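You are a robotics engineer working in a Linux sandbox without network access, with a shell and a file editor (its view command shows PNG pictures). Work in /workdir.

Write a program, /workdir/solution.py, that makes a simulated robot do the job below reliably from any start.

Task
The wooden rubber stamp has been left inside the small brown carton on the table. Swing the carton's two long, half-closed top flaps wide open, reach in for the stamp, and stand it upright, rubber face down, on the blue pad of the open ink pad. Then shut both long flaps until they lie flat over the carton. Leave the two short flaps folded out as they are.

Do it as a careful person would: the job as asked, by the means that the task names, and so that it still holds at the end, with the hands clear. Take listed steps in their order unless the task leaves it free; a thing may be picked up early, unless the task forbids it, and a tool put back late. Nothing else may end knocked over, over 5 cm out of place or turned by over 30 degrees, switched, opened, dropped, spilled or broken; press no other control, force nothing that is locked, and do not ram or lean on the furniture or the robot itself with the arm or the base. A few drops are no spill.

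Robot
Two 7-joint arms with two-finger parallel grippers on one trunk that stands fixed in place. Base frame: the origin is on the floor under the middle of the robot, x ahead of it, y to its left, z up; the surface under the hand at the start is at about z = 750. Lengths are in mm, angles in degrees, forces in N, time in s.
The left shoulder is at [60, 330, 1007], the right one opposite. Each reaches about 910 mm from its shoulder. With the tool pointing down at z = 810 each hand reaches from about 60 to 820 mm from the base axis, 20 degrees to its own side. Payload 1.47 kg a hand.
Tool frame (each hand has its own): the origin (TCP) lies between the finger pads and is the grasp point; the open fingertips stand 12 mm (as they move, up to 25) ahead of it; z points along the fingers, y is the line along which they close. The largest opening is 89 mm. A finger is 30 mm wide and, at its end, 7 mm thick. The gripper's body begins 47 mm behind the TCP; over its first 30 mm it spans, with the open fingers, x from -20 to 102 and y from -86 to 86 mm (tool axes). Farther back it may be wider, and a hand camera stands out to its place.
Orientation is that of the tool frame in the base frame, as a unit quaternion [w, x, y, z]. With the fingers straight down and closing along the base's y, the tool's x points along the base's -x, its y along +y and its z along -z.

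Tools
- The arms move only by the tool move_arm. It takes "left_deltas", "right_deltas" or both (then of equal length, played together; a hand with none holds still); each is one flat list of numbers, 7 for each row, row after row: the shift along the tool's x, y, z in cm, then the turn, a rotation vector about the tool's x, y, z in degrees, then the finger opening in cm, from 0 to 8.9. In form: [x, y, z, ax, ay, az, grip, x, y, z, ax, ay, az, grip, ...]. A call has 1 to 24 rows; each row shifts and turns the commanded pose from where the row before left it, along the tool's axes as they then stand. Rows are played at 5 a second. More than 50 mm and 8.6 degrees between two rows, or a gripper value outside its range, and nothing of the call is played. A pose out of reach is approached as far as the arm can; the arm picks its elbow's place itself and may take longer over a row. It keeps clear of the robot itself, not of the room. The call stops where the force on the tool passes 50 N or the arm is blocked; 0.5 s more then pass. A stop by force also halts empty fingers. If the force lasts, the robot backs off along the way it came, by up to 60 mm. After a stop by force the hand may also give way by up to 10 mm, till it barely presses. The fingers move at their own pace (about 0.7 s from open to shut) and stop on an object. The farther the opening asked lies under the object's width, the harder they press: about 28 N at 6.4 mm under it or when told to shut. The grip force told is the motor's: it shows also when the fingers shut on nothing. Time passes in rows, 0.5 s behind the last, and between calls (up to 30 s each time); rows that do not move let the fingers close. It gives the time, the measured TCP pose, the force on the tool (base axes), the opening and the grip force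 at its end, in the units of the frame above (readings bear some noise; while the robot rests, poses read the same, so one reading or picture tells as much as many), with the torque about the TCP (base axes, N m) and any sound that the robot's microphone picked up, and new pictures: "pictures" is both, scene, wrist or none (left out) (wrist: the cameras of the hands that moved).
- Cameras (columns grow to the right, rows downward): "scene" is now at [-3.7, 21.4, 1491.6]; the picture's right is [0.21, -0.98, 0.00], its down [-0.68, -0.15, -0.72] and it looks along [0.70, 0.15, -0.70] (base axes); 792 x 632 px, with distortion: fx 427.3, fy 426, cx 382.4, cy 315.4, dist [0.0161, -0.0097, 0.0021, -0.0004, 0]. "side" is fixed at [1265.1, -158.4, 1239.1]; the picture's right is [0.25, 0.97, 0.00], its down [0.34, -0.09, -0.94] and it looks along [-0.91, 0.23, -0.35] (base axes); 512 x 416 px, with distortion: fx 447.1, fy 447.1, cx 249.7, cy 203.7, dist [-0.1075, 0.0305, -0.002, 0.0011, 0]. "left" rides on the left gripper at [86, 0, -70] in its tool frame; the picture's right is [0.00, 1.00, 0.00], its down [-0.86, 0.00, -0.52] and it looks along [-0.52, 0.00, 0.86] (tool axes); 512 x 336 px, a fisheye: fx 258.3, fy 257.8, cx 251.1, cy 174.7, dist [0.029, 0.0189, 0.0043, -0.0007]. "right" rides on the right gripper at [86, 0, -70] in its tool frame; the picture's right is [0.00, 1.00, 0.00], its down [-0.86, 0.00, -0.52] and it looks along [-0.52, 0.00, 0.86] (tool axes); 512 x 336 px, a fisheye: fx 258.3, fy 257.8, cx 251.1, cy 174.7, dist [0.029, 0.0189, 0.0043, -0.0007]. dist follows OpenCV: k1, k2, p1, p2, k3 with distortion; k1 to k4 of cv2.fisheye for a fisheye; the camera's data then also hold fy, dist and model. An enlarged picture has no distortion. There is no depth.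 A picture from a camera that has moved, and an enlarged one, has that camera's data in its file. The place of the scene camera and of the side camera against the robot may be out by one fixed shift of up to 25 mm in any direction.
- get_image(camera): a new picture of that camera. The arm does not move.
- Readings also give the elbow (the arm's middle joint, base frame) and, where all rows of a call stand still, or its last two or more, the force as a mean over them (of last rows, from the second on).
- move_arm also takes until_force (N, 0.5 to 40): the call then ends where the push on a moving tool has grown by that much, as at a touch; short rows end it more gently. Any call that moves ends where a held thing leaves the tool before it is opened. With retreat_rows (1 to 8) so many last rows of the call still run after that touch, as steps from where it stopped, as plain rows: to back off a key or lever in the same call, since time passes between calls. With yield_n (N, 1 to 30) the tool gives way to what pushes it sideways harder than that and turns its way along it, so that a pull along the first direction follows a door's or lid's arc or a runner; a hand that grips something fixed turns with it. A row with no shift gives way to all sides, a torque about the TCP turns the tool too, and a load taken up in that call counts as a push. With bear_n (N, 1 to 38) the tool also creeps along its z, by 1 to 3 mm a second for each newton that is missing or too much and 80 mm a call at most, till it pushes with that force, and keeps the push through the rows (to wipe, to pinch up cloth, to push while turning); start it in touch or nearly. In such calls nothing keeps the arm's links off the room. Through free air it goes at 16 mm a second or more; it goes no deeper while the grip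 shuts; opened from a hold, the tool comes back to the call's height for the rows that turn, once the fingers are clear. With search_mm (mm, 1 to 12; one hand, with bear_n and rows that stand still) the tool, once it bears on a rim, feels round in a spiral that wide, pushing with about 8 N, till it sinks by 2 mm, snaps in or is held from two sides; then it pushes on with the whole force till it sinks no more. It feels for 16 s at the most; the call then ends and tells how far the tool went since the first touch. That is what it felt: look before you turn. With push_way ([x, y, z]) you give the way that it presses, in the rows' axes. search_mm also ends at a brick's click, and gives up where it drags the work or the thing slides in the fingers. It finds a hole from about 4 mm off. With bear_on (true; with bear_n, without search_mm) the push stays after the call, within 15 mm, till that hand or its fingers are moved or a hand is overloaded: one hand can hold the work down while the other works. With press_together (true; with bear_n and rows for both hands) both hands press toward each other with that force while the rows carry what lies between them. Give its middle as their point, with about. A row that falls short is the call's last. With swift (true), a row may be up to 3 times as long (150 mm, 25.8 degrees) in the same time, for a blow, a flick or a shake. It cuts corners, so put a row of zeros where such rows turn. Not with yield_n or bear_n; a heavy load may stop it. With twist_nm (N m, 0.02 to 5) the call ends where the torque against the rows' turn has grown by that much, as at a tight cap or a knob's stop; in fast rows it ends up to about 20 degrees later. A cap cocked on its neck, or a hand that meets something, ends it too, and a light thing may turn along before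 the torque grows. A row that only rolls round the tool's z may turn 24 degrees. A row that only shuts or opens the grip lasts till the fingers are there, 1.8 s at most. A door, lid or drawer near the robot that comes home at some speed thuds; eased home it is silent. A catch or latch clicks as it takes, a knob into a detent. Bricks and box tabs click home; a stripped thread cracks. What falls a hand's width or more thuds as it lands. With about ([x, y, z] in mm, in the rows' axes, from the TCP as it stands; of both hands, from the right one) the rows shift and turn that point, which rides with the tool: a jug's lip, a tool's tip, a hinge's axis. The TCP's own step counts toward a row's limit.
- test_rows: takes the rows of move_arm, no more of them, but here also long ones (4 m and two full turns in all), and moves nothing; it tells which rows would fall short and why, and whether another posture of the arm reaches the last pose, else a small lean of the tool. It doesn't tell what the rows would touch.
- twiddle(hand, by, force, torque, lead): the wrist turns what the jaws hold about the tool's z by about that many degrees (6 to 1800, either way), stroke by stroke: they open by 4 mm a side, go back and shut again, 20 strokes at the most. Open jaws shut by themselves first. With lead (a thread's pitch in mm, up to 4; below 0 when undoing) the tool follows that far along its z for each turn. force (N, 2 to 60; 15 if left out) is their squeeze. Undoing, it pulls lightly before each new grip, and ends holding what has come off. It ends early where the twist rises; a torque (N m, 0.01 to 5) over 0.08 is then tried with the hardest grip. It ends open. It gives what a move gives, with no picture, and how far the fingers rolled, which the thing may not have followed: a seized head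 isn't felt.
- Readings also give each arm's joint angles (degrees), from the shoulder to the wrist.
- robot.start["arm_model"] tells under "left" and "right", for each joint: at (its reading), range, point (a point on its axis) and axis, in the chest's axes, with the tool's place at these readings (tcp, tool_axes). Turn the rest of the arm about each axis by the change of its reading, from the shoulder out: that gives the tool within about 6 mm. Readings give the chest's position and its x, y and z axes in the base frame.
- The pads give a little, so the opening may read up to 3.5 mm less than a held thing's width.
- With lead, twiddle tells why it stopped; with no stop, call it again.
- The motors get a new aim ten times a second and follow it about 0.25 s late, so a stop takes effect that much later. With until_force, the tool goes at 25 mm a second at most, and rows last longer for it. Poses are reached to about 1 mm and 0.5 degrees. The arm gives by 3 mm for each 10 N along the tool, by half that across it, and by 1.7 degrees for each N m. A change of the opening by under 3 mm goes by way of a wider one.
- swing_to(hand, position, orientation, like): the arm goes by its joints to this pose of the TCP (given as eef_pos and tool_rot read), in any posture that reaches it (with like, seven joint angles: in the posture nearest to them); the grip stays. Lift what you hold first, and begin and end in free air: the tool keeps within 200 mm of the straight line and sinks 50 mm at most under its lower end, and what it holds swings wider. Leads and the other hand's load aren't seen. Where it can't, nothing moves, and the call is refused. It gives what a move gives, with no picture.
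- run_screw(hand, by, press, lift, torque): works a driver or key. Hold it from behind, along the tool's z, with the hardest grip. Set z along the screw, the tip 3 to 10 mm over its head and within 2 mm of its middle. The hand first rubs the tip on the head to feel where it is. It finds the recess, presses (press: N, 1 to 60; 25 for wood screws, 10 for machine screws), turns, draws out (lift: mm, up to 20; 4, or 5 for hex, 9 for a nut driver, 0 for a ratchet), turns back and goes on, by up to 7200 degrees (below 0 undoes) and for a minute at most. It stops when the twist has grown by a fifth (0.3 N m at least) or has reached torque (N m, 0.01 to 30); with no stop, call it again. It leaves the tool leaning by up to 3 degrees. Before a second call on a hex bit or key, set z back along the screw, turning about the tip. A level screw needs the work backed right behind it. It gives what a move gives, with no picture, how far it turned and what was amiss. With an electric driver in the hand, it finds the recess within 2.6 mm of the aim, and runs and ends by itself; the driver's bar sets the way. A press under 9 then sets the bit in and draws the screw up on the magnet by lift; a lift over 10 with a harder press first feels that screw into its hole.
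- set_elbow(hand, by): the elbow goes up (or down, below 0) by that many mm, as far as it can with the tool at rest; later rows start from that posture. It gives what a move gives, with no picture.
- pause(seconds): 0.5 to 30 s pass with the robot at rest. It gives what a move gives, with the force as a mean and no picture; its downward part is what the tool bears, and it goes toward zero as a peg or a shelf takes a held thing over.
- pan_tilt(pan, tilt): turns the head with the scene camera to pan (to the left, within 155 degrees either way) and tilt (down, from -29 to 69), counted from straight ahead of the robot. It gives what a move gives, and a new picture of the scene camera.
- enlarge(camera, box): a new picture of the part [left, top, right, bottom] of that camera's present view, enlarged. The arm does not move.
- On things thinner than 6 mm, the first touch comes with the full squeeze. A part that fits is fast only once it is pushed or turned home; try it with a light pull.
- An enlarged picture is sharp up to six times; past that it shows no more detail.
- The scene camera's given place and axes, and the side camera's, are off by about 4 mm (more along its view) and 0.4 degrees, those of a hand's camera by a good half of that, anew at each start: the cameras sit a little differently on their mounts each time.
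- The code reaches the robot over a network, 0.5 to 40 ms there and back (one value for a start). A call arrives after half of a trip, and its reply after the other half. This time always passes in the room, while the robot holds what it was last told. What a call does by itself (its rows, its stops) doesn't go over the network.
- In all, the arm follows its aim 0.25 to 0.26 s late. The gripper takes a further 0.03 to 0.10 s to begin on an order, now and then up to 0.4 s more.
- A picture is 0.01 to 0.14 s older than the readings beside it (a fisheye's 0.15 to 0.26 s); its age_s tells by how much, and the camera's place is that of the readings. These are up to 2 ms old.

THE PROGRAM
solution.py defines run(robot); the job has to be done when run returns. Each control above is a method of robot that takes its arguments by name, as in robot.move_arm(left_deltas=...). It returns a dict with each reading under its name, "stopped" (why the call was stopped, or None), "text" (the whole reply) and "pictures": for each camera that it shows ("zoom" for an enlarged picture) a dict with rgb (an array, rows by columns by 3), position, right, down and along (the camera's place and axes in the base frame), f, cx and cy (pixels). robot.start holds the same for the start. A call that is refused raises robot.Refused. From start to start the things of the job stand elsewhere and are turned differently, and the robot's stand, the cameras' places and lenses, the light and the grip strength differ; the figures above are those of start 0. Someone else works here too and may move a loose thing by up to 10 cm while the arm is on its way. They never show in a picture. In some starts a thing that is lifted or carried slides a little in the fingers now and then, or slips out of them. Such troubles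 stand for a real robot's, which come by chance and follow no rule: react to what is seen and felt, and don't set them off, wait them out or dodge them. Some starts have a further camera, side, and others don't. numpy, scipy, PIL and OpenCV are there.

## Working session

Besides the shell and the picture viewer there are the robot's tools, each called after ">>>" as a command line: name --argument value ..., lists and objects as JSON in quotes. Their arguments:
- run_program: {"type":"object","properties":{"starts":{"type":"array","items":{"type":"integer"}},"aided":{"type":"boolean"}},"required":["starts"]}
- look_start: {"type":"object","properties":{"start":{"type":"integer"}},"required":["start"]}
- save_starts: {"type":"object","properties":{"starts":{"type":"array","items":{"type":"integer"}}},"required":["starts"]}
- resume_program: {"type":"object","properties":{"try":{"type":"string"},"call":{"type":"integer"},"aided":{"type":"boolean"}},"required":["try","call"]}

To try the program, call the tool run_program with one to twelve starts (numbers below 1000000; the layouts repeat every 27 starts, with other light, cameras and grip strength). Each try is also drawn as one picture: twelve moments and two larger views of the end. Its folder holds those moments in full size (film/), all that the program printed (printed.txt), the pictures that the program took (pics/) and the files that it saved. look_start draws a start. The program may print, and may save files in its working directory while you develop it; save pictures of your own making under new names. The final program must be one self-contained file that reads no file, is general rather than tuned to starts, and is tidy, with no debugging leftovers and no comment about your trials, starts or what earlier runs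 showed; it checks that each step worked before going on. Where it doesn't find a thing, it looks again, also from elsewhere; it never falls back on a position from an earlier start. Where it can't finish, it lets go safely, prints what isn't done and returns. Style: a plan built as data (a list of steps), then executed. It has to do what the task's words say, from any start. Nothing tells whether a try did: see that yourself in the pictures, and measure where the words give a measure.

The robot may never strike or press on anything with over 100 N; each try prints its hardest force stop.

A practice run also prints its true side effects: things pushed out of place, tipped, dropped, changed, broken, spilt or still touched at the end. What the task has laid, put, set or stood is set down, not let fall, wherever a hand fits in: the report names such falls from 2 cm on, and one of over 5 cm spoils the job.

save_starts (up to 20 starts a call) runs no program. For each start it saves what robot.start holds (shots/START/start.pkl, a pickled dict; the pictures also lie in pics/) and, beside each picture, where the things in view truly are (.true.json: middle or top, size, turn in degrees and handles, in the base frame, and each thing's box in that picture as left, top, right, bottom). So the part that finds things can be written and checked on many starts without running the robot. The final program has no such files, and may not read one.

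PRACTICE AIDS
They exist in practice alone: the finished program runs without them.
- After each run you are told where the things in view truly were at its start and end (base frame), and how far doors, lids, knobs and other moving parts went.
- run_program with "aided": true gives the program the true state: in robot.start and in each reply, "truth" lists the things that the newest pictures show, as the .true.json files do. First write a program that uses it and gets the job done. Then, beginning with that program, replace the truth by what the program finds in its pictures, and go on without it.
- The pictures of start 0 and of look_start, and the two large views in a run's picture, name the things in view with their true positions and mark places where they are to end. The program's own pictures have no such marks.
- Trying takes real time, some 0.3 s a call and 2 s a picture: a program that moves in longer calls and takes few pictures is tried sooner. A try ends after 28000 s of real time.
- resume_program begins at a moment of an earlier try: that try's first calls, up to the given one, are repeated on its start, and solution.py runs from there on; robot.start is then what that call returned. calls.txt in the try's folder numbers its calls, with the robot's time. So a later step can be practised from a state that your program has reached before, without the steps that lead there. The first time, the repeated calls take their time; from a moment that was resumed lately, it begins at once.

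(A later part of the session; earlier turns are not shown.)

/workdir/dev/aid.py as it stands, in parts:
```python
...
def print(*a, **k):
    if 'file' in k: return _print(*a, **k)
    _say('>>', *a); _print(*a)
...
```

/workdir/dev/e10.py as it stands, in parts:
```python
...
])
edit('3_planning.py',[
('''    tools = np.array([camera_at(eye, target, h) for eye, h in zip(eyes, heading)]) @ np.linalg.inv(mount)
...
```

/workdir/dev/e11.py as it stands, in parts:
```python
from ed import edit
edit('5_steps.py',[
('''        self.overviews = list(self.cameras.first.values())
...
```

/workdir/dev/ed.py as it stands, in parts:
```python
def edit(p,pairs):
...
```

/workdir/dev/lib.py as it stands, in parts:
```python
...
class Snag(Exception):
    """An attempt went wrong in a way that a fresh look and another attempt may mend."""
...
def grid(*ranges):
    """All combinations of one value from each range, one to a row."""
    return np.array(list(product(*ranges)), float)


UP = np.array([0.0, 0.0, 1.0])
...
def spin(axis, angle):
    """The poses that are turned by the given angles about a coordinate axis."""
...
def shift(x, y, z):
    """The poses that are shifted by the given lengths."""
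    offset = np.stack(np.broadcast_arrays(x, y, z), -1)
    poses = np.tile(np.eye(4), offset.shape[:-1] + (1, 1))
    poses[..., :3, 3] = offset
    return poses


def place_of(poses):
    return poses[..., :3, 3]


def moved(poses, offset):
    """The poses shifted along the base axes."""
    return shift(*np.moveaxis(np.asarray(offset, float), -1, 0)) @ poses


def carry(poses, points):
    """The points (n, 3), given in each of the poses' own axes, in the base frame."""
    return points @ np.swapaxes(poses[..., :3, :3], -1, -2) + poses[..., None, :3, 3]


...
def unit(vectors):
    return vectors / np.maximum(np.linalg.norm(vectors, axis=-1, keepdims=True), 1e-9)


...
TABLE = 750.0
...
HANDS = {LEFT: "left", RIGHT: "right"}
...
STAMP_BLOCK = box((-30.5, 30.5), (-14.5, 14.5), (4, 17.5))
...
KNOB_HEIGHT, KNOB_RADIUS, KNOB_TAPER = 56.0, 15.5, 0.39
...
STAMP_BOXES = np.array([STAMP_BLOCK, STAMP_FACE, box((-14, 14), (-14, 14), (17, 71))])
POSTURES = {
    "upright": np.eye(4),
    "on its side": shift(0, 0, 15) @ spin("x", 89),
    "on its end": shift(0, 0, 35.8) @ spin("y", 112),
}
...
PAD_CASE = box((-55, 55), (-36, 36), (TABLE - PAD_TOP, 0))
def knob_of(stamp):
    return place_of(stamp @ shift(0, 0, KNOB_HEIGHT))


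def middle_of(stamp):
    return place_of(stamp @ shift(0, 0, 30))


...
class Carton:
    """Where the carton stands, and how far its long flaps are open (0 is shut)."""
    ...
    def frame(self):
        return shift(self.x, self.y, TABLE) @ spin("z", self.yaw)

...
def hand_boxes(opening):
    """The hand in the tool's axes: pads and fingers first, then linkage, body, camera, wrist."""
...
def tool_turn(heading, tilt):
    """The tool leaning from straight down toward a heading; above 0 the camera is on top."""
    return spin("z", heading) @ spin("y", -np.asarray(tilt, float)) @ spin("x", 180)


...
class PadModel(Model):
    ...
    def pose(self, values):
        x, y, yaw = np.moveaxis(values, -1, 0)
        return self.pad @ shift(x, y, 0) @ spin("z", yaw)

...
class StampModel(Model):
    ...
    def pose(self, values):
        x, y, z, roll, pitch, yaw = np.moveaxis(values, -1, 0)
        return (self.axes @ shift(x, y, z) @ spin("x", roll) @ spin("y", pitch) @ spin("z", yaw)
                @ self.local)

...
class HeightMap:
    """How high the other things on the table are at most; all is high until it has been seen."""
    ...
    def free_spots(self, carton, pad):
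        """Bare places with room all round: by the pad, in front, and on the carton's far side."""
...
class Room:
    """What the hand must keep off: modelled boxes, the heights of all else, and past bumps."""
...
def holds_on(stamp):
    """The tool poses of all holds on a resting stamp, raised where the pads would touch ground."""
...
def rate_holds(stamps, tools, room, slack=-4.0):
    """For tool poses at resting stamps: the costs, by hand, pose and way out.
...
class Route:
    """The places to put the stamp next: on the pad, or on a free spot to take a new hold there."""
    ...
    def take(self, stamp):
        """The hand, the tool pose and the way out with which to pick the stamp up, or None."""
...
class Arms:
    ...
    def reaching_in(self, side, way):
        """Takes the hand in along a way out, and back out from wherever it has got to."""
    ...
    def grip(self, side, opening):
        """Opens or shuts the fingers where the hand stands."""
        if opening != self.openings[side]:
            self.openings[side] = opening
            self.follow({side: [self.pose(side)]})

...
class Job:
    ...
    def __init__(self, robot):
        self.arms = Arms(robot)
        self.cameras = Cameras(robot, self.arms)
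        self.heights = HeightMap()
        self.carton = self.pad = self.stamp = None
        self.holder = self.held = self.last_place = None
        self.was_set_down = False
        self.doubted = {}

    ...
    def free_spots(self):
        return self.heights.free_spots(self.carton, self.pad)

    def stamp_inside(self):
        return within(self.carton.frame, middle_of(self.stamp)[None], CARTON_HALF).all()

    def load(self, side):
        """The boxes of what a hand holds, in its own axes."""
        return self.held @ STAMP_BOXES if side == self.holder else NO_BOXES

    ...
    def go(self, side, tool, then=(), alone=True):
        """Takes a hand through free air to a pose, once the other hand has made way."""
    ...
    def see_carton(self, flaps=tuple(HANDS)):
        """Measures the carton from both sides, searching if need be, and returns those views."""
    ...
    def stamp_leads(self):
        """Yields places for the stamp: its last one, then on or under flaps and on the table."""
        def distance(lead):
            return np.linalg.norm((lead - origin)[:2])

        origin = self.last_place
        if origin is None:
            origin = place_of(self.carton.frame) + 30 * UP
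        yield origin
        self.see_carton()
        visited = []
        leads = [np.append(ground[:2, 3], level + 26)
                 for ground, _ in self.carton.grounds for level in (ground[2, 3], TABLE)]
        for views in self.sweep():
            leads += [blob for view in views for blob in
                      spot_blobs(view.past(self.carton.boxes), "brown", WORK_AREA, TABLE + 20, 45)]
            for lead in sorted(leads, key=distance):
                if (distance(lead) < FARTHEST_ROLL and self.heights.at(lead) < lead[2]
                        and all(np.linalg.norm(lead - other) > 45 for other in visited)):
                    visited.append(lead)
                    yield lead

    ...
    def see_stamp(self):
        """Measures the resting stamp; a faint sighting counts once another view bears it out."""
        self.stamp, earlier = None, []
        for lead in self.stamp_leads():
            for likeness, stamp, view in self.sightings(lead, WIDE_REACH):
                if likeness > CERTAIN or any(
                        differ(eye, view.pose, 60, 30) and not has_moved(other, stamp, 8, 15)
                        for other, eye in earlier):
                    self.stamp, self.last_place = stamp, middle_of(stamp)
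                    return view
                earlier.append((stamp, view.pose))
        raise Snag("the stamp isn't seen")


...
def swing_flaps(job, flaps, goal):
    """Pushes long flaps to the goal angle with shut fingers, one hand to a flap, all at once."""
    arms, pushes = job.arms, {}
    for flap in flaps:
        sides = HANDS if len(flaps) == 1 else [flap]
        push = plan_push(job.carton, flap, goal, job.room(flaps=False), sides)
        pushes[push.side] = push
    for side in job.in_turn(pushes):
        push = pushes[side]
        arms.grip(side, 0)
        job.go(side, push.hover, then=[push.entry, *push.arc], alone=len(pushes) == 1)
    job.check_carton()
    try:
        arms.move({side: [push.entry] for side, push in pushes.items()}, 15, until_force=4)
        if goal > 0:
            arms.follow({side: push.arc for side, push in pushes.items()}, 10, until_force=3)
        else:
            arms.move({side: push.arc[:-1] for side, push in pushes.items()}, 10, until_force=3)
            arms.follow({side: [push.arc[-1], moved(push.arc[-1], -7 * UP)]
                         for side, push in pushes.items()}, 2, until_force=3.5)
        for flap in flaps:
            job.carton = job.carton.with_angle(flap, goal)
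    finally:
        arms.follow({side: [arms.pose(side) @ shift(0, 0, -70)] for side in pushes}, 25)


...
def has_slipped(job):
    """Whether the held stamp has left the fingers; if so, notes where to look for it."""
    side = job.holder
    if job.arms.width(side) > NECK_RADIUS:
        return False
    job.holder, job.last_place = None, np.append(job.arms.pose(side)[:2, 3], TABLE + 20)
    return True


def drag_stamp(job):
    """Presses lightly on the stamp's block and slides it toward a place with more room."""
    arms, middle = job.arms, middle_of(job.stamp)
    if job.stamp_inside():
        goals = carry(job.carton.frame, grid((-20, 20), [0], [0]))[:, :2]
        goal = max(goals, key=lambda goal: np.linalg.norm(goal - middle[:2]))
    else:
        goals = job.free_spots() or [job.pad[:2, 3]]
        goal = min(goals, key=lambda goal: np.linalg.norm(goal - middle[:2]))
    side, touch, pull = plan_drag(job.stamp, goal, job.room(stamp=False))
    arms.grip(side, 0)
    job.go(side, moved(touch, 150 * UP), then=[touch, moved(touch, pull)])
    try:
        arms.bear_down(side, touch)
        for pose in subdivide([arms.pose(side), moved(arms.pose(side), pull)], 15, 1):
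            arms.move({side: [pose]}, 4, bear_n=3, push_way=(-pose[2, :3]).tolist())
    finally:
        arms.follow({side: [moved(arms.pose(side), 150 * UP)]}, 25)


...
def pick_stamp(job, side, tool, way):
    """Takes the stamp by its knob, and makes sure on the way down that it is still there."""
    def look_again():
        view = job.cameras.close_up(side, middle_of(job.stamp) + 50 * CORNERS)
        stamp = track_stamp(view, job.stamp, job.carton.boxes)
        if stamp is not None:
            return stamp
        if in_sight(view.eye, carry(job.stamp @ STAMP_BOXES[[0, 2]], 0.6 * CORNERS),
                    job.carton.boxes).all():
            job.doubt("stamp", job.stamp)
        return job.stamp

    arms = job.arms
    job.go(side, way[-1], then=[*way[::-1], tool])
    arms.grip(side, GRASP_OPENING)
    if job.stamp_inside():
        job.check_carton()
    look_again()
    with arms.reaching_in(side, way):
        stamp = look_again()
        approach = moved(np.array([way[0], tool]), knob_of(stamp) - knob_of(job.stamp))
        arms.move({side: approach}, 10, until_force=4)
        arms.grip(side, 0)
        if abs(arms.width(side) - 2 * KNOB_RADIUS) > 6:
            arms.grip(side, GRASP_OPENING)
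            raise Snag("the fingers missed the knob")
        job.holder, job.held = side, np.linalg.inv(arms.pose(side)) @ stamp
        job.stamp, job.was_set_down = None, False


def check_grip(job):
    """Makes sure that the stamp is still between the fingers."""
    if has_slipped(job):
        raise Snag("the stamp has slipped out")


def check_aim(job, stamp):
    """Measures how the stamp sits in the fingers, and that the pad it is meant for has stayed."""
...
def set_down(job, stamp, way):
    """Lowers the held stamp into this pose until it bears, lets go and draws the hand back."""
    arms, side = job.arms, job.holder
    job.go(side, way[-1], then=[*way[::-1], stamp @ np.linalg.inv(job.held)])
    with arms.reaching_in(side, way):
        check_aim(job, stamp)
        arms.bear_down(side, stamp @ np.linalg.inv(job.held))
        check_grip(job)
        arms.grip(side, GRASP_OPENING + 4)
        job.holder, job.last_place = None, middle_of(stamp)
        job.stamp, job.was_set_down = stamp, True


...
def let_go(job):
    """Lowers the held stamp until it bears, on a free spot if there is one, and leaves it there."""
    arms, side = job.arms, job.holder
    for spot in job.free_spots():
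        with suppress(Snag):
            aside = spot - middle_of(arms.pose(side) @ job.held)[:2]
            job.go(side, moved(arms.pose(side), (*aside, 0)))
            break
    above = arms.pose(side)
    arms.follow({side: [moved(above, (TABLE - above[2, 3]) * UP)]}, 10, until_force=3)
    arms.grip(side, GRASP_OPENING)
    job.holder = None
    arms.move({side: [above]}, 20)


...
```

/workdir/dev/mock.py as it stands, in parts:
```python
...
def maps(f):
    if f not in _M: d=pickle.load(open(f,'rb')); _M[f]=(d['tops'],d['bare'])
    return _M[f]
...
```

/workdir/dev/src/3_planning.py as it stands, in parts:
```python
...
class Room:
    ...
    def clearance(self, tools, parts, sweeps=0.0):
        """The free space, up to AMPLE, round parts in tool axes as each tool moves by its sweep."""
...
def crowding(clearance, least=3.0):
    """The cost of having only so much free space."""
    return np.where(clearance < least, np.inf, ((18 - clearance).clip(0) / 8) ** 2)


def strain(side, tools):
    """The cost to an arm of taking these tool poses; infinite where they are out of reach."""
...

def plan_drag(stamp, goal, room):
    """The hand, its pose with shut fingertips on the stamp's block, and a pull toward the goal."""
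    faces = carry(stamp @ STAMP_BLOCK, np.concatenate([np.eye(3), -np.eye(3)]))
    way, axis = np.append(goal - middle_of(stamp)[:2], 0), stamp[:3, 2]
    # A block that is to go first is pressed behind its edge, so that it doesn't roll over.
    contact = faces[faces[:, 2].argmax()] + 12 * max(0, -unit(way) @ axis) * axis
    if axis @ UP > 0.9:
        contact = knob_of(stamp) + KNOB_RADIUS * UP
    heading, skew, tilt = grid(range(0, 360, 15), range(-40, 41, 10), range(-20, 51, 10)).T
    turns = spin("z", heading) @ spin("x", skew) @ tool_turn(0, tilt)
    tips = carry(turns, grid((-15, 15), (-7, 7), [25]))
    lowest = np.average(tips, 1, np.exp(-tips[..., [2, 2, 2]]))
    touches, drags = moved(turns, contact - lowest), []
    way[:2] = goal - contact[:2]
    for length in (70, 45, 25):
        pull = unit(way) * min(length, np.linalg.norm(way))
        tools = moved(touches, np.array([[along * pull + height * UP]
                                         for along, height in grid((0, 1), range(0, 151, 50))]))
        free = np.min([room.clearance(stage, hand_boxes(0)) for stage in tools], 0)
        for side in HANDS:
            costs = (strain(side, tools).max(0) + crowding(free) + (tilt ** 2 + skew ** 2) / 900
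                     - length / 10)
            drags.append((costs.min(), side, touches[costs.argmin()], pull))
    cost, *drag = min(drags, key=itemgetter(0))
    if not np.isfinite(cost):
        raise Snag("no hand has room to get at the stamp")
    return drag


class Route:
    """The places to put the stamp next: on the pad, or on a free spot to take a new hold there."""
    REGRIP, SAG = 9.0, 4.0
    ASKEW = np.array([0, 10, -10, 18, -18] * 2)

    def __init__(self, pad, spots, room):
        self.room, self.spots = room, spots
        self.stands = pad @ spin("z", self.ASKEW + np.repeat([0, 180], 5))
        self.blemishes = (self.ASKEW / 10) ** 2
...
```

```bash
cd /workdir; export OMP_NUM_THREADS=1 OPENBLAS_NUM_THREADS=1; kill -- -$(cat /tmp/bash_jobs.1000/297dbf36009a/pid); ( (for s in 424 472 412; do timeout 500 python3 dev/mock.py slip $s > /tmp/mk/$s.txt 2>&1; done) & timeout 500 python3 dev/mock.py slip 471 > /tmp/mk/471.txt 2>&1; wait); sed -n '/drop to/,$p' /tmp/mk/424.txt | head -14; echo; sed -n '/drop to/,$p' /tmp/mk/471.txt | head -90; echo;  sed -n '/drop to/,$p' /tmp/mk/472.txt | head -50
```

```text
   ** drop to [ 636.5 -156.7  784. ] [0. 0. 1.]
 74 l [599 318 979] h108 t29 w0 
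 75 l [599 318 874] h108 t29 w0 
 76 l [599 318 979] h108 t29 w0 
>> stand the stamp on the ink pad: the stamp has slipped out
 78 l [601 319 959] h29 t19 w0 
 79 l [601 319 959] h29 t19 w89 
 82 l [ 562  318 1075] h0 t31 w89 
 85 r [ 554 -294 1097] h2 t32 w89 
 87 l [ 553   18 1097] h-2 t32 w89 
 91 r [ 504 -300 1095] h0 t31 w89 
 93 l [ 503  300 1095] h0 t31 w89 
 97 l [ 617   13 1100] h-30 t31 w89 
 100 l [ 552   51 1067] h-30 t56 w89 

   ** drop to [675.6 -49.1 769.5] [0.5 0.9 0. ]
 68 l [648 -40 965] h0 t30 w0 
>> stand the stamp on the ink pad: the stamp has slipped out
 70 l [616 -22 956] h-29 t31 w0 
 71 l [616 -22 956] h-29 t31 w89 
 74 l [644 -30 956] h-29 t31 w89 
 77 l [ 644  -30 1076] h-29 t31 w89 
 80 l [ 553  243 1098] h-2 t32 w89 
 82 r [687 -27 937] h45 t20 w89 
 83 r [687 -27 937] h45 t20 w48 
 87 r [687 -27 832] h45 t20 w48 
 89 r [687 -28 787] h45 t20 w48 
 90 r [687 -28 787] h45 t20 w31 
 91 r [687 -27 937] h45 t20 w31 
   ** drop to [672.6 -70.  778.6] [-0.2 -0.9 -0.4]
 93 r [ 533 -343  937] h120 t20 w0 
 94 r [ 533 -343  832] h120 t20 w0 
 95 r [ 533 -343  937] h120 t20 w0 
>> stand the stamp on the ink pad: the stamp has slipped out
 97 r [ 534 -342  958] h30 t19 w0 
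 98 r [ 534 -342  958] h30 t19 w89 
 101 r [ 495 -343 1075] h0 t31 w89 
 104 l [ 553  114 1098] h-2 t32 w89 
 106 r [ 553 -197 1096] h2 t32 w89 
 110 r [ 503 -300 1095] h0 t31 w89 
 112 l [ 503  300 1096] h0 t31 w89 
 116 r [ 614 -174 1101] h0 t31 w89 
 118 r [ 614 -174 1101] h0 t31 w0 
 120 r [680 -59 990] h53 t14 w0 
 121 r [680 -59 856] h53 t14 w0 
 122 r [680 -59 843] h53 t14 w0 force hand-block
 123 r [670 -52 843] h53 t14 w0 
 124 r [659 -46 843] h53 t14 w0 
 125 r [648 -40 843] h53 t14 w0 
 126 r [637 -33 843] h53 t14 w0 
 127 r [637 -33 993] h53 t14 w0 
 129 r [ 553 -197 1096] h2 t32 w0 
 130 r [ 553 -197 1096] h2 t32 w89 
 132 l [ 553  114 1098] h-2 t32 w89 
 136 r [ 553 -322 1096] h2 t32 w89 
 138 l [642 -51 965] h-29 t31 w89 
 140 r [ 553 -322 1096] h2 t32 w0 
 142 l [ 553  233 1098] h-2 t32 w89 
 144 r [635 -38 991] h30 t19 w0 
 145 r [635 -38 857] h30 t19 w0 
 146 r [635 -38 844] h30 t19 w0 force hand-block
 147 r [648 -38 844] h30 t19 w0 
 148 r [661 -37 844] h30 t19 w0 
 149 r [674 -37 844] h30 t19 w0 
 150 r [674 -37 994] h30 t19 w0 
 152 r [ 553 -196 1096] h2 t32 w0 
 153 r [ 553 -196 1096] h2 t32 w89 
 155 l [ 553  115 1098] h-2 t32 w89 
 159 r [ 553 -296 1096] h2 t32 w89 
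 161 l [598 -26 965] h-29 t31 w89 
 164 l [635 -26 965] h-29 t31 w89 
 166 r [ 553 -296 1096] h2 t32 w0 
 168 l [ 553  235 1098] h-2 t32 w89 
 170 r [673 -35 993] h30 t19 w0 
 171 r [673 -35 859] h29 t19 w0 
 172 r [673 -35 845] h29 t19 w0 force hand-block
 173 r [661 -36 845] h29 t19 w0 
 174 r [649 -37 845] h29 t19 w0 
 175 r [637 -37 845] h29 t19 w0 
 176 r [637 -37 995] h29 t19 w0 
 178 r [ 553 -195 1096] h2 t32 w0 
 179 r [ 553 -195 1096] h2 t32 w89 
 181 l [ 553  116 1098] h-2 t32 w89 
 185 r [ 553 -297 1096] h2 t32 w89 
 187 l [635 -26 965] h-29 t31 w89 
 190 l [601 -28 965] h-29 t31 w89 
 192 r [ 553 -297 1096] h2 t32 w0 
 194 l [ 553  233 1098] h-2 t32 w89 
 196 r [636 -41 991] h29 t19 w0 
 197 r [636 -41 857] h29 t19 w0 
 198 r [636 -41 843] h29 t19 w0 force hand-block
 199 r [648 -40 843] h29 t19 w0 
 200 r [660 -39 843] h29 t19 w0 
 201 r [672 -37 843] h29 t19 w0 
 202 r [672 -37 993] h29 t19 w0 
 204 r [ 553 -195 1096] h2 t32 w0 
 205 r [ 553 -195 1096] h2 t32 w89 
 207 l [ 553  116 1098] h-2 t32 w89 
 211 r [ 553 -299 1096] h2 t32 w89 
 213 l [599 -29 965] h-29 t31 w89 
 216 l [636 -23 965] h-29 t31 w89 
 218 r [ 553 -299 1096] h2 t32 w0 
 220 l [ 553  237 1098] h-2 t32 w89 
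 222 r [674 -33 993] h30 t19 w0 
 223 r [674 -33 859] h29 t19 w0 

   ** drop to [626.  383.3 765.5] [-0.7 -0.7  0. ]
 72 l [658 303 874] h0 t30 w0 
 73 l [658 303 979] h0 t30 w0 
>> stand the stamp on the ink pad: the stamp has slipped out
 75 l [622 303 956] h0 t31 w0 
 76 l [622 303 956] h0 t31 w89 
 79 l [588 386 951] h0 t31 w89 
 81 r [ 553 -342 1096] h2 t32 w0 
 83 r [ 621 -334  912] h75 t54 w0 
 84 l [588 386 951] h0 t31 w0 
 86 l [620 159 917] h-74 t55 w0 
 89 l [635 104 877] h-74 t54 w0 | r [ 635 -278  871] h75 t54 w0 
 90 l [635  -1 971] h-74 t55 w0 | r [ 635 -173  971] h75 t54 w0 
 91 l [ 621   55 1011] h-74 t55 w0 | r [ 621 -229 1011] h75 t54 w0 
 93 r [ 553 -245 1096] h2 t32 w0 
 94 r [ 553 -245 1096] h2 t32 w89 
 96 l [ 553   68 1098] h-2 t32 w0 
 97 l [ 553   68 1098] h-2 t32 w89 
 101 l [589 385 951] h0 t31 w89 
 103 l [589 385 951] h0 t31 w0 
 105 l [640 399 955] h0 t0 w0 
 106 l [640 399 821] h0 t0 w0 
 107 l [640 399 805] h0 t0 w0 force hand-block
 108 l [633 387 805] h0 t0 w0 
 109 l [627 375 805] h0 t0 w0 
 110 l [620 362 805] h0 t0 w0 
 111 l [614 350 805] h0 t0 w0 
 112 l [607 337 805] h0 t0 w0 
 113 l [607 337 955] h0 t0 w0 
 115 l [ 553   71 1098] h-2 t32 w0 
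 116 l [ 553   71 1098] h-2 t32 w89 
 120 l [590 386 951] h0 t31 w89 
 123 l [572 301 934] h-133 t39 w89 
 124 l [572 301 934] h-133 t39 w48 
 126 l [572 301 829] h-133 t38 w48 
 128 l [573 301 784] h-133 t38 w48 
   !! HIT load-pad -8 [573 301 784] h-133 t38
 129 l [573 301 784] h-133 t38 w31 
   !! HIT load-pad -7 [573 301 787] h-133 t38
 130 l [572 301 934] h-133 t38 w31 
 132 l [644 299 978] h10 t49 w31 
 133 l [644 299 978] h10 t49 w31 
 134 l [644 299 873] h10 t49 w31 
 136 l [644 299 978] h10 t49 w31 
>> stand the stamp on the ink pad: the ink pad isn't seen where it was
 138 l [622 301 950] h0 t31 w31 
 141 l [644 299 977] h1 t49 w31 
 142 l [644 299 872] h1 t49 w31 
 144 l [643 298 839] h1 t49 w31 
 145 l [643 298 823] h1 t49 w31 force load-pad
```

```bash
cd /workdir; export OMP_NUM_THREADS=1 OPENBLAS_NUM_THREADS=1; cat > dev/t_map2.py <<'E'
import sys,pickle,time
sys.path.insert(0,'/workdir/dev')
import lib,lib_old
from lib import *
L=lib_old if sys.argv[1]=='old' else lib
M=pickle.load(open('dev/maps.pkl','rb')); s=int(sys.argv[2])
carton,pad=Carton(*M[s]['carton'][:3],167,167),M[s]['pad']; hm=HeightMap(); hm.tops,hm.bare=M[s]['new']
room=L.Room(np.concatenate([carton.boxes,[pad@PAD_CASE]]),hm)
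route=L.Route(pad,hm.free_spots(carton,pad),room); print(sys.argv[1],carton)
for name in sys.argv[3:]:
  post=POSTURES[name]; print(name)
  for y in (-25,0,25):
    row=[]
    for x in (-50,-20,20,50):
        cell=''
        for yaw in range(0,360,30):
            p=carton.frame@shift(x,y,4); st=p@spin('z',yaw)@post; st=moved(st,(place_of(p)-middle_of(st))*(1,1,0))
            c=L.rate_holds(st,holds_on(st),room,6)
            cell+= '.' if not np.isfinite(c).any() else ('#' if route.take(st) else 'o')
        row.append(cell)
    print('%3d'%y,'|'.join(row),flush=True)
E
(python3 dev/t_map2.py old 12 "on its side" "on its end" > /tmp/a.txt & python3 dev/t_map2.py new 12 "on its side" "on its end" > /tmp/b.txt; wait); paste /tmp/a.txt /tmp/b.txt
```

```text
old Carton(x=np.float64(650.0), y=np.float64(-40.0), yaw=np.float64(0.0), left=167, right=167)	new Carton(x=np.float64(650.0), y=np.float64(-40.0), yaw=np.float64(0.0), left=167, right=167)
on its side	on its side
-25 ##..##..#.#.|###.##.##.##|###.##.##..#|#.#.#..##...	-25 ##..##..#.#.|###.##.##.##|###.##.##..#|#.#.#..##...
  0 .#####.#####|.#####.#####|.#####.#####|.#####.#####	  0 .#####.#####|.#####.#####|.#####.#####|.#####.#####
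 25 .##..##.#.#.|.##.#####.##|.##.#####.##|..#.#.##..##	 25 .##..##.#.#.|.##.#####.##|.##.#####.##|..#.#.##..##
on its end	on its end
-25 .##.........|.##..#......|....##......|....##......	-25 .##.........|.##..#......|....##......|....##......
  0 ##.........#|##...###...#|.....###....|.....###....	  0 ##.........#|##...###...#|.....###....|.....###....
 25 ..........##|.......#..##|.......##..#|.......##...	 25 ..........##|.......#..##|.......##..#|.......##...
```

```bash
cd /workdir; export OMP_NUM_THREADS=1 OPENBLAS_NUM_THREADS=1; python3 - <<'E'
import sys; sys.path.insert(0,'dev')
from ed import edit
edit('5_steps.py',[
('''        self.holder = self.held = self.last_place = None
''','''        self.holder = self.held = None
        self.last_places = []
'''),
(('''        """Yields places for the stamp: its last one''','''        self.see_carton()
        visited'''),
'''        """Yields places for the stamp: its last ones, then on or under flaps and on the table."""
        def distance(lead):
            return min(np.linalg.norm((lead - origin)[:2]) for origin in origins)

        origins = self.last_places or [place_of(self.carton.frame) + 30 * UP]
        yield from origins
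'''),
('self.stamp, self.last_place = stamp, middle_of(stamp)','self.stamp, self.last_places = stamp, [middle_of(stamp)]'),
('''    job.holder, job.last_place = None, np.append(job.arms.pose(side)[:2, 3], TABLE + 20)
''','''    job.holder = None
    job.last_places.insert(0, np.append(job.arms.pose(side)[:2, 3], TABLE + 20))
'''),
('job.holder, job.last_place = None, middle_of(stamp)','job.holder, job.last_places = None, [middle_of(stamp)]'),
('''    with arms.reaching_in(side, way):
        check_aim(job, stamp)
''','''    check_grip(job)
    with arms.reaching_in(side, way):
        check_aim(job, stamp)
'''),
(('''    arms, middle = job.arms, middle_of(job.stamp)
    if job.stamp_inside():
        goals''','''    arms.grip(side, 0)
    job.go(side, moved(touch'''),
'''    def distance(goal):
        return np.linalg.norm(goal - middle_of(job.stamp)[:2])

    arms = job.arms
    if job.stamp_inside():
        goals = [max(carry(job.carton.frame, grid((-20, 20), [0], [0]))[:, :2], key=distance)]
    else:
        goals = sorted(job.free_spots(), key=distance)
    side, touch, pull = plan_drag(job.stamp, goals, job.room(stamp=False))
'''),
])
edit('3_planning.py',[
(('def plan_drag(','class Route'),
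'''def drags(stamp, goal, room):
    """Yields the cost, the hand, its pose and its pull, for ways to slide the stamp to a goal."""
    faces = carry(stamp @ STAMP_BLOCK, np.concatenate([np.eye(3), -np.eye(3)]))
    way, axis = np.append(goal - middle_of(stamp)[:2], 0), stamp[:3, 2]
    # A block that is to go first is pressed behind its edge, so that it doesn't roll over.
    contact = faces[faces[:, 2].argmax()] + 12 * max(0, -unit(way) @ axis) * axis
    if axis @ UP > 0.9:
        contact = knob_of(stamp) + KNOB_RADIUS * UP
    heading, skew, tilt = grid(range(0, 360, 15), range(-40, 41, 10), range(-20, 51, 10)).T
    turns = spin("z", heading) @ spin("x", skew) @ tool_turn(0, tilt)
    tips = carry(turns, grid((-15, 15), (-7, 7), [25]))
    touches = moved(turns, contact - np.average(tips, 1, np.exp(-tips[..., [2, 2, 2]])))
    way[:2] = goal - contact[:2]
    for length in (70, 45, 25):
        pull = unit(way) * min(length, np.linalg.norm(way))
        if room.clearance(moved(stamp, pull / 2 + 8 * UP)[None], STAMP_BOXES, pull / 2) < -2:
            continue
        tools = moved(touches, np.array([[along * pull + height * UP]
                                         for along, height in grid((0, 1), range(0, 151, 50))]))
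        free = np.min([room.clearance(stage, hand_boxes(0)) for stage in tools], 0)
        for side in HANDS:
            costs = (strain(side, tools).max(0) + crowding(free) + (tilt ** 2 + skew ** 2) / 900
                     - length / 10)
            if np.isfinite(costs.min()):
                yield costs.min(), side, touches[costs.argmin()], pull


def plan_drag(stamp, goals, room):
    """The hand, its pose with shut fingertips on the stamp, and a pull to the first free goal."""
    for goal in goals:
        best = min(drags(stamp, goal, room), key=itemgetter(0), default=None)
        if best:
            return best[1:]
    raise Snag("no hand has room to get at the stamp")


'''),
])
E
grep -n "last_place\b" dev/src/*; python3 dev/build.py lib; awk 'length>100' dev/lib.py; cat dev/t_drag.py; ( (for s in 424 472; do timeout 500 python3 dev/mock.py slip $s > /tmp/mk/$s.txt 2>&1; done) & for s in 312 350; do timeout 500 python3 dev/mock.py move $s > /tmp/mk/$s.txt 2>&1; done; wait); for s in 424 472 312 350; do head -1 /tmp/mk/$s.txt; done
```

```text
1813 lines
from t_start import *
rng=np.random.default_rng(int(sys.argv[1]))
def overlaps(stamp,boxes,m=0):
    a=np.repeat(stamp@STAMP_BOXES,len(boxes),0); b=np.tile(boxes,(3,1,1)); return separation(a,b).min()<m
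def desc(t):
    a=t[:3,2]; return 'h%d t%d%s s%d'%(heading_of(t[:3,0]+a),np.degrees(np.arccos(-a[2])),'' if t[2,0]>=0 else 'b',np.degrees(np.arcsin(t[2,1])))
cams,carton,pad=load(int(sys.argv[1]))
views=[v for k,v in cams.first.items() if k!='side']
hm=HeightMap(); hm.carve(views,carton,pad); carton=replace(carton,left=167,right=167)
room=Room(np.concatenate([carton.boxes,[pad@PAD_CASE]]),hm)
route=Route(pad,hm.free_spots(carton,pad),room); print(carton)
for name in sys.argv[2:]:
  post=POSTURES[name]; n=0
  while n<22:
    p=carton.frame@shift(rng.uniform(-100,100),rng.uniform(-70,70),4)
    st=p@spin('z',rng.uniform(0,360))@post; st=moved(st,(place_of(p)-middle_of(st))*(1,1,0))
    if overlaps(st,carton.boxes[1:]): continue
    n+=1; l=np.linalg.inv(carton.frame)@st; out='(%d %d h%d)'%(*middle_of(l)[:2],heading_of(l[:3,2]))
    for k in range(4):
        if route.take(st): out+=' OK'; break
        try: t0=time.time(); side,touch,pull=plan_drag(st,place_of(carton.frame)[:2],room)
        except Snag: out+=' STUCK'; break
        out+=' [%d %s %d %.0fs]'%(side,desc(touch),np.linalg.norm(pull),time.time()-t0); st=moved(st,pull)
        if np.linalg.norm(pull)<3: out+=' CENTRED'; break
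    print(name,out,flush=True)
slip 424 L19 ok 195 42s (74 drop in); 75:the stamp has slipped out; (97 drop out); 98:the stamp has slipped out
slip 472 L13 FAIL 156 129s (72 drop out); 74:the stamp has slipped out; 103:no hand has room to get at the stamp; 156:stand the stamp on the ink pad; shut both long flaps; leave the stamp standing on the ink pad.
move 312 L15 ok 204 75s (47 shove stamp)
move 350 L26 ok 207 45s (73 shove stamp); 74:the stamp isn't seen where it was; 122:the ink pad isn't seen where it was
```

```bash
cd /workdir; export OMP_NUM_THREADS=1 OPENBLAS_NUM_THREADS=1; python3 - <<'E'
import sys; sys.path.insert(0,'dev')
from ed import edit
edit('5_steps.py',[
(('''    def distance(goal):
        return np.linalg.norm(goal - middle_of(job.stamp)[:2])''','''    side, touch, pull = plan_drag'''),
'''    arms, middle = job.arms, middle_of(job.stamp)
    if job.stamp_inside():
        ends = carry(job.carton.frame, grid((-20, 20), [0], [0]))[:, :2]
        goals = [max(ends, key=lambda end: np.linalg.norm(end - middle[:2]))]
    else:
        goals = job.free_spots()
'''),
])
edit('3_planning.py',[
(('''        if room.clearance(moved(stamp, pull / 2''','class Route'),
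'''        blocked = room.clearance(moved(stamp, pull / 2 + 8 * UP)[None], STAMP_BOXES, pull / 2) < -2
        tools = moved(touches, np.array([[along * pull + height * UP]
                                         for along, height in grid((0, 1), range(0, 151, 50))]))
        free = np.min([room.clearance(stage, hand_boxes(0)) for stage in tools], 0)
        costs = (crowding(free) + (tilt ** 2 + skew ** 2) / 900 + np.linalg.norm(way) / 50
                 + length * np.where(blocked, 0.5, -0.1))
        for side in HANDS:
            total = costs + strain(side, tools).max(0)
            yield total.min(), side, touches[total.argmin()], pull


def plan_drag(stamp, goals, room):
    """The hand, its pose with shut fingertips on the stamp, and a pull toward one of the goals."""
    options = chain.from_iterable(drags(stamp, goal, room) for goal in goals)
    cost, *drag = min(options, key=itemgetter(0), default=[np.inf])
    if not np.isfinite(cost):
        raise Snag("no hand has room to get at the stamp")
    return drag


'''),
])
E
python3 dev/build.py lib; awk 'length>100' dev/lib.py; ( (for s in 406 472; do timeout 500 python3 dev/mock.py slip $s > /tmp/mk/$s.txt 2>&1; done) & for s in 304 344; do timeout 500 python3 dev/mock.py move $s > /tmp/mk/$s.txt 2>&1; done; wait); for s in 406 472 304 344; do head -1 /tmp/mk/$s.txt; done; sed -n '/drop to/,$p' /tmp/mk/472.txt | sed -n 20,50p
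```

```text
1810 lines
slip 406 L1 ok 200 95s (68 drop in); 69:the stamp has slipped out; (85 drop out); 86:the stamp has slipped out; 115:no hand has room to get at the stamp; 141:HIT load-pad -8 [664 330 812] h19 t14; 142:HIT load-pad -8 [660 328 814] h19 t14
slip 472 L13 ok 212 108s (72 drop out); 74:the stamp has slipped out; 126:HIT load-pad -5 [599 345 784] h30 t30; 127:HIT load-pad -5 [599 345 788] h30 t30
move 304 L7 ok 186 74s (54 shove pad); 75:the ink pad isn't seen where it was
move 344 L20 ok 196 75s (56 shove carton); 73:the carton has moved
 103 l [589 385 951] h0 t31 w0 
 105 l [640 399 955] h0 t0 w0 
 106 l [640 399 821] h0 t0 w0 
 107 l [640 399 805] h0 t0 w0 force hand-block
 108 l [634 388 805] h0 t0 w0 
 109 l [628 377 805] h0 t0 w0 
 110 l [628 377 955] h0 t0 w0 
 112 l [ 553   71 1098] h-2 t32 w0 
 113 l [ 553   71 1098] h-2 t32 w89 
 117 l [590 386 951] h0 t31 w89 
 120 l [599 345 934] h30 t30 w89 
 121 l [599 345 934] h30 t30 w48 
 123 l [599 345 829] h30 t30 w48 
 125 l [599 345 784] h30 t30 w48 
   !! HIT load-pad -5 [599 345 784] h30 t30
 126 l [599 345 784] h30 t30 w31 
   !! HIT load-pad -5 [599 345 788] h30 t30
 127 l [599 345 934] h30 t30 w31 
 129 l [641 167 938] h73 t30 w31 
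 130 l [641 167 833] h73 t30 w31 
 132 l [642 166 800] h73 t30 w31 
 133 l [642 166 783] h73 t30 w31 force load-table
 134 l [642 166 783] h73 t30 w52 
 135 l [641 167 938] h73 t30 w52 
 137 l [642 192 955] h29 t19 w52 
 138 l [642 192 955] h29 t19 w89 
 141 l [603 191 951] h0 t31 w89 
 144 l [641 162 933] h-89 t18 w89 
 145 l [641 162 933] h-89 t18 w48 
 147 l [641 162 828] h-90 t18 w48 
 149 l [640 162 783] h-90 t18 w48 
```

```bash
cd /workdir; cat dev/build.py dev/inject.py dev/digest.py
```

```text
"""python3 dev/build.py [aid|log|lib] ['{faults}'] : writes solution.py (with the dev aid appended if asked) and dev/lib.py"""
import sys,glob,pickle,os
src=''.join(open(f).read() for f in sorted(glob.glob('/workdir/dev/src/[0-9]_*.py')))
open('/workdir/dev/lib.py','w').write(src)
if len(sys.argv)>1 and sys.argv[1]!='lib':
    src+='\n\nMODE=%r\n'%sys.argv[1]+open('/workdir/dev/aid.py').read()
if len(sys.argv)>2:
    faults=eval(sys.argv[2])
    for s in list(faults):
        p=f'/workdir/shots/{s}/start.pkl'
        if os.path.exists(p):
            st=pickle.load(open(p,'rb')); faults[int(round(sum(st['left_eef_pos'])*10+sum(st['right_eef_pos'])*10))]=faults[s]
    src+='\nFAULTS=%r\n'%faults+open('/workdir/dev/inject.py').read()
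if len(sys.argv)<2 or sys.argv[1]!='lib':
    open('/workdir/solution.py','w').write(src)
print(len(src.splitlines()),'lines')
# ---- fault injection (dev only): FAULTS maps a start number to a list of faults
import os, re
_START = int(re.findall(r'start(\d+)', os.getcwd())[-1]) if re.search(r'start\d+', os.getcwd()) else None
_F = {}
_init = Job.__init__
def _job_init(self, robot):
    _init(self, robot)
    key = int(round(sum(robot.start['left_eef_pos']) * 10 + sum(robot.start['right_eef_pos']) * 10))
    _F.update(FAULTS.get(_START) or FAULTS.get(key) or {}); _say('FAULTS', _START, key, _F)
Job.__init__ = _job_init
_travel = Arms.travel
def _drop(self, side, turn):
    if turn: self.follow({side: [self.pose(side) @ spin('y', turn)]})
    self.grip(side, 60); self.grip(side, 0); _say('INJECT drop at', _desc(self.pose(side)))
    raise Snag('injected drop')
def travel(self, side, target, room, load=NO_BOXES, then=()):
    if len(load) and _F.get('drop'):
        share, turn = _F['drop'].pop(0)
        path = self._crossing(side, target, room, np.concatenate([hand_boxes(31), load]))
        poses = subdivide(path[:2], 10, 4)
        self.follow({side: [path[0], poses[int(share * (len(poses) - 1))]]})
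        _drop(self, side, turn)
    return _travel(self, side, target, room, load, then)
Arms.travel = travel
_survey, _pick, _swing = survey, pick_stamp, swing_flaps
_take = Route.take
def take(self, stamp):
    if _F.get('refuse') and stamp[2, 2] < 0.9:
        _F['refuse'] -= 1; _say('INJECT refuse'); return None
    return _take(self, stamp)
Route.take = take
_drag = plan_drag
def plan_drag(stamp, goal, room):
    r = _drag(stamp, goal, room); _say('  drag', r[0], _desc(r[1]), r[2]); return r
def pick_stamp(job, side, tool, way):
    if _F.get('stamp'):
        d = _F.pop('stamp'); job.stamp = moved(job.stamp, d); tool = moved(tool, d); way = moved(way, d); job.last_place = middle_of(job.stamp); _say('INJECT stamp')
    if _F.get('pad'):
        dx, dy, a = _F.pop('pad'); job.pad = moved(job.pad, (dx, dy, 0)) @ spin('z', a); _say('INJECT pad')
    _pick(job, side, tool, way)
def swing_flaps(job, flaps, goal):
    if _F.get('carton') and _F['carton'][0] == goal:
        _, dx, dy, a = _F.pop('carton'); c = job.carton; job.carton = replace(c, x=c.x + dx, y=c.y + dy, yaw=c.yaw + a); _say('INJECT carton')
    _swing(job, flaps, goal)
from replay import *
import re
for d in sorted(glob.glob('/workdir/runs/'+sys.argv[1])):
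    ev=pickle.load(open(d+'/ev.pkl','rb'))['ev']; out={}
    for k,e in enumerate(ev):
        r,t=rich(e['result']),rich(e['truth'])
        if r is None: out.setdefault('None',[]).append('%s:%d'%(e['fn'],k)); continue
        if t is None: continue
        if e['fn']=='fit_carton': x=np.abs(r.values-t.values); x=np.array([x[:2].max(),x[3:].max()])
        else: o,w=perr(r,t); x=np.array([np.abs(o).max(),np.abs(w).max()])
        out[e['fn']]=np.maximum(out.get(e['fn'],0),x)
    log=open(d+'/log.txt').read()
    print(d.split('/')[-1],*['%s%s'%(k.split('_')[-1] if k!='fit_held_stamp' else 'held',v) for k,v in out.items()],'elbow',min(map(int,re.findall(r' e(\d{3,4}) ',log))))
    for l in log.splitlines():
        if re.search('MOVED|>>|REFUSED|test:|SOUND|Traceback',l) and 'Done.' not in l: print('    ',l[:170])
```

```bash
cd /workdir; sed -i 's/job.last_place = middle_of(job.stamp)/job.last_places = [middle_of(job.stamp)]/' dev/inject.py; python3 dev/build.py log "{1:dict(drop=[(0,0)]),5:dict(drop=[(0.7,0)]),13:dict(drop=[(1.0,0)]),20:dict(drop=[(0.0,25)]),24:dict(drop=[(0.8,20)])}"; free -m; ps aux | grep -c mock
```

```text
1953 lines
               total        used        free      shared  buff/cache   available
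Mem:            3987         354        3521          13         344        3632
Swap:              0           0           0
1
```

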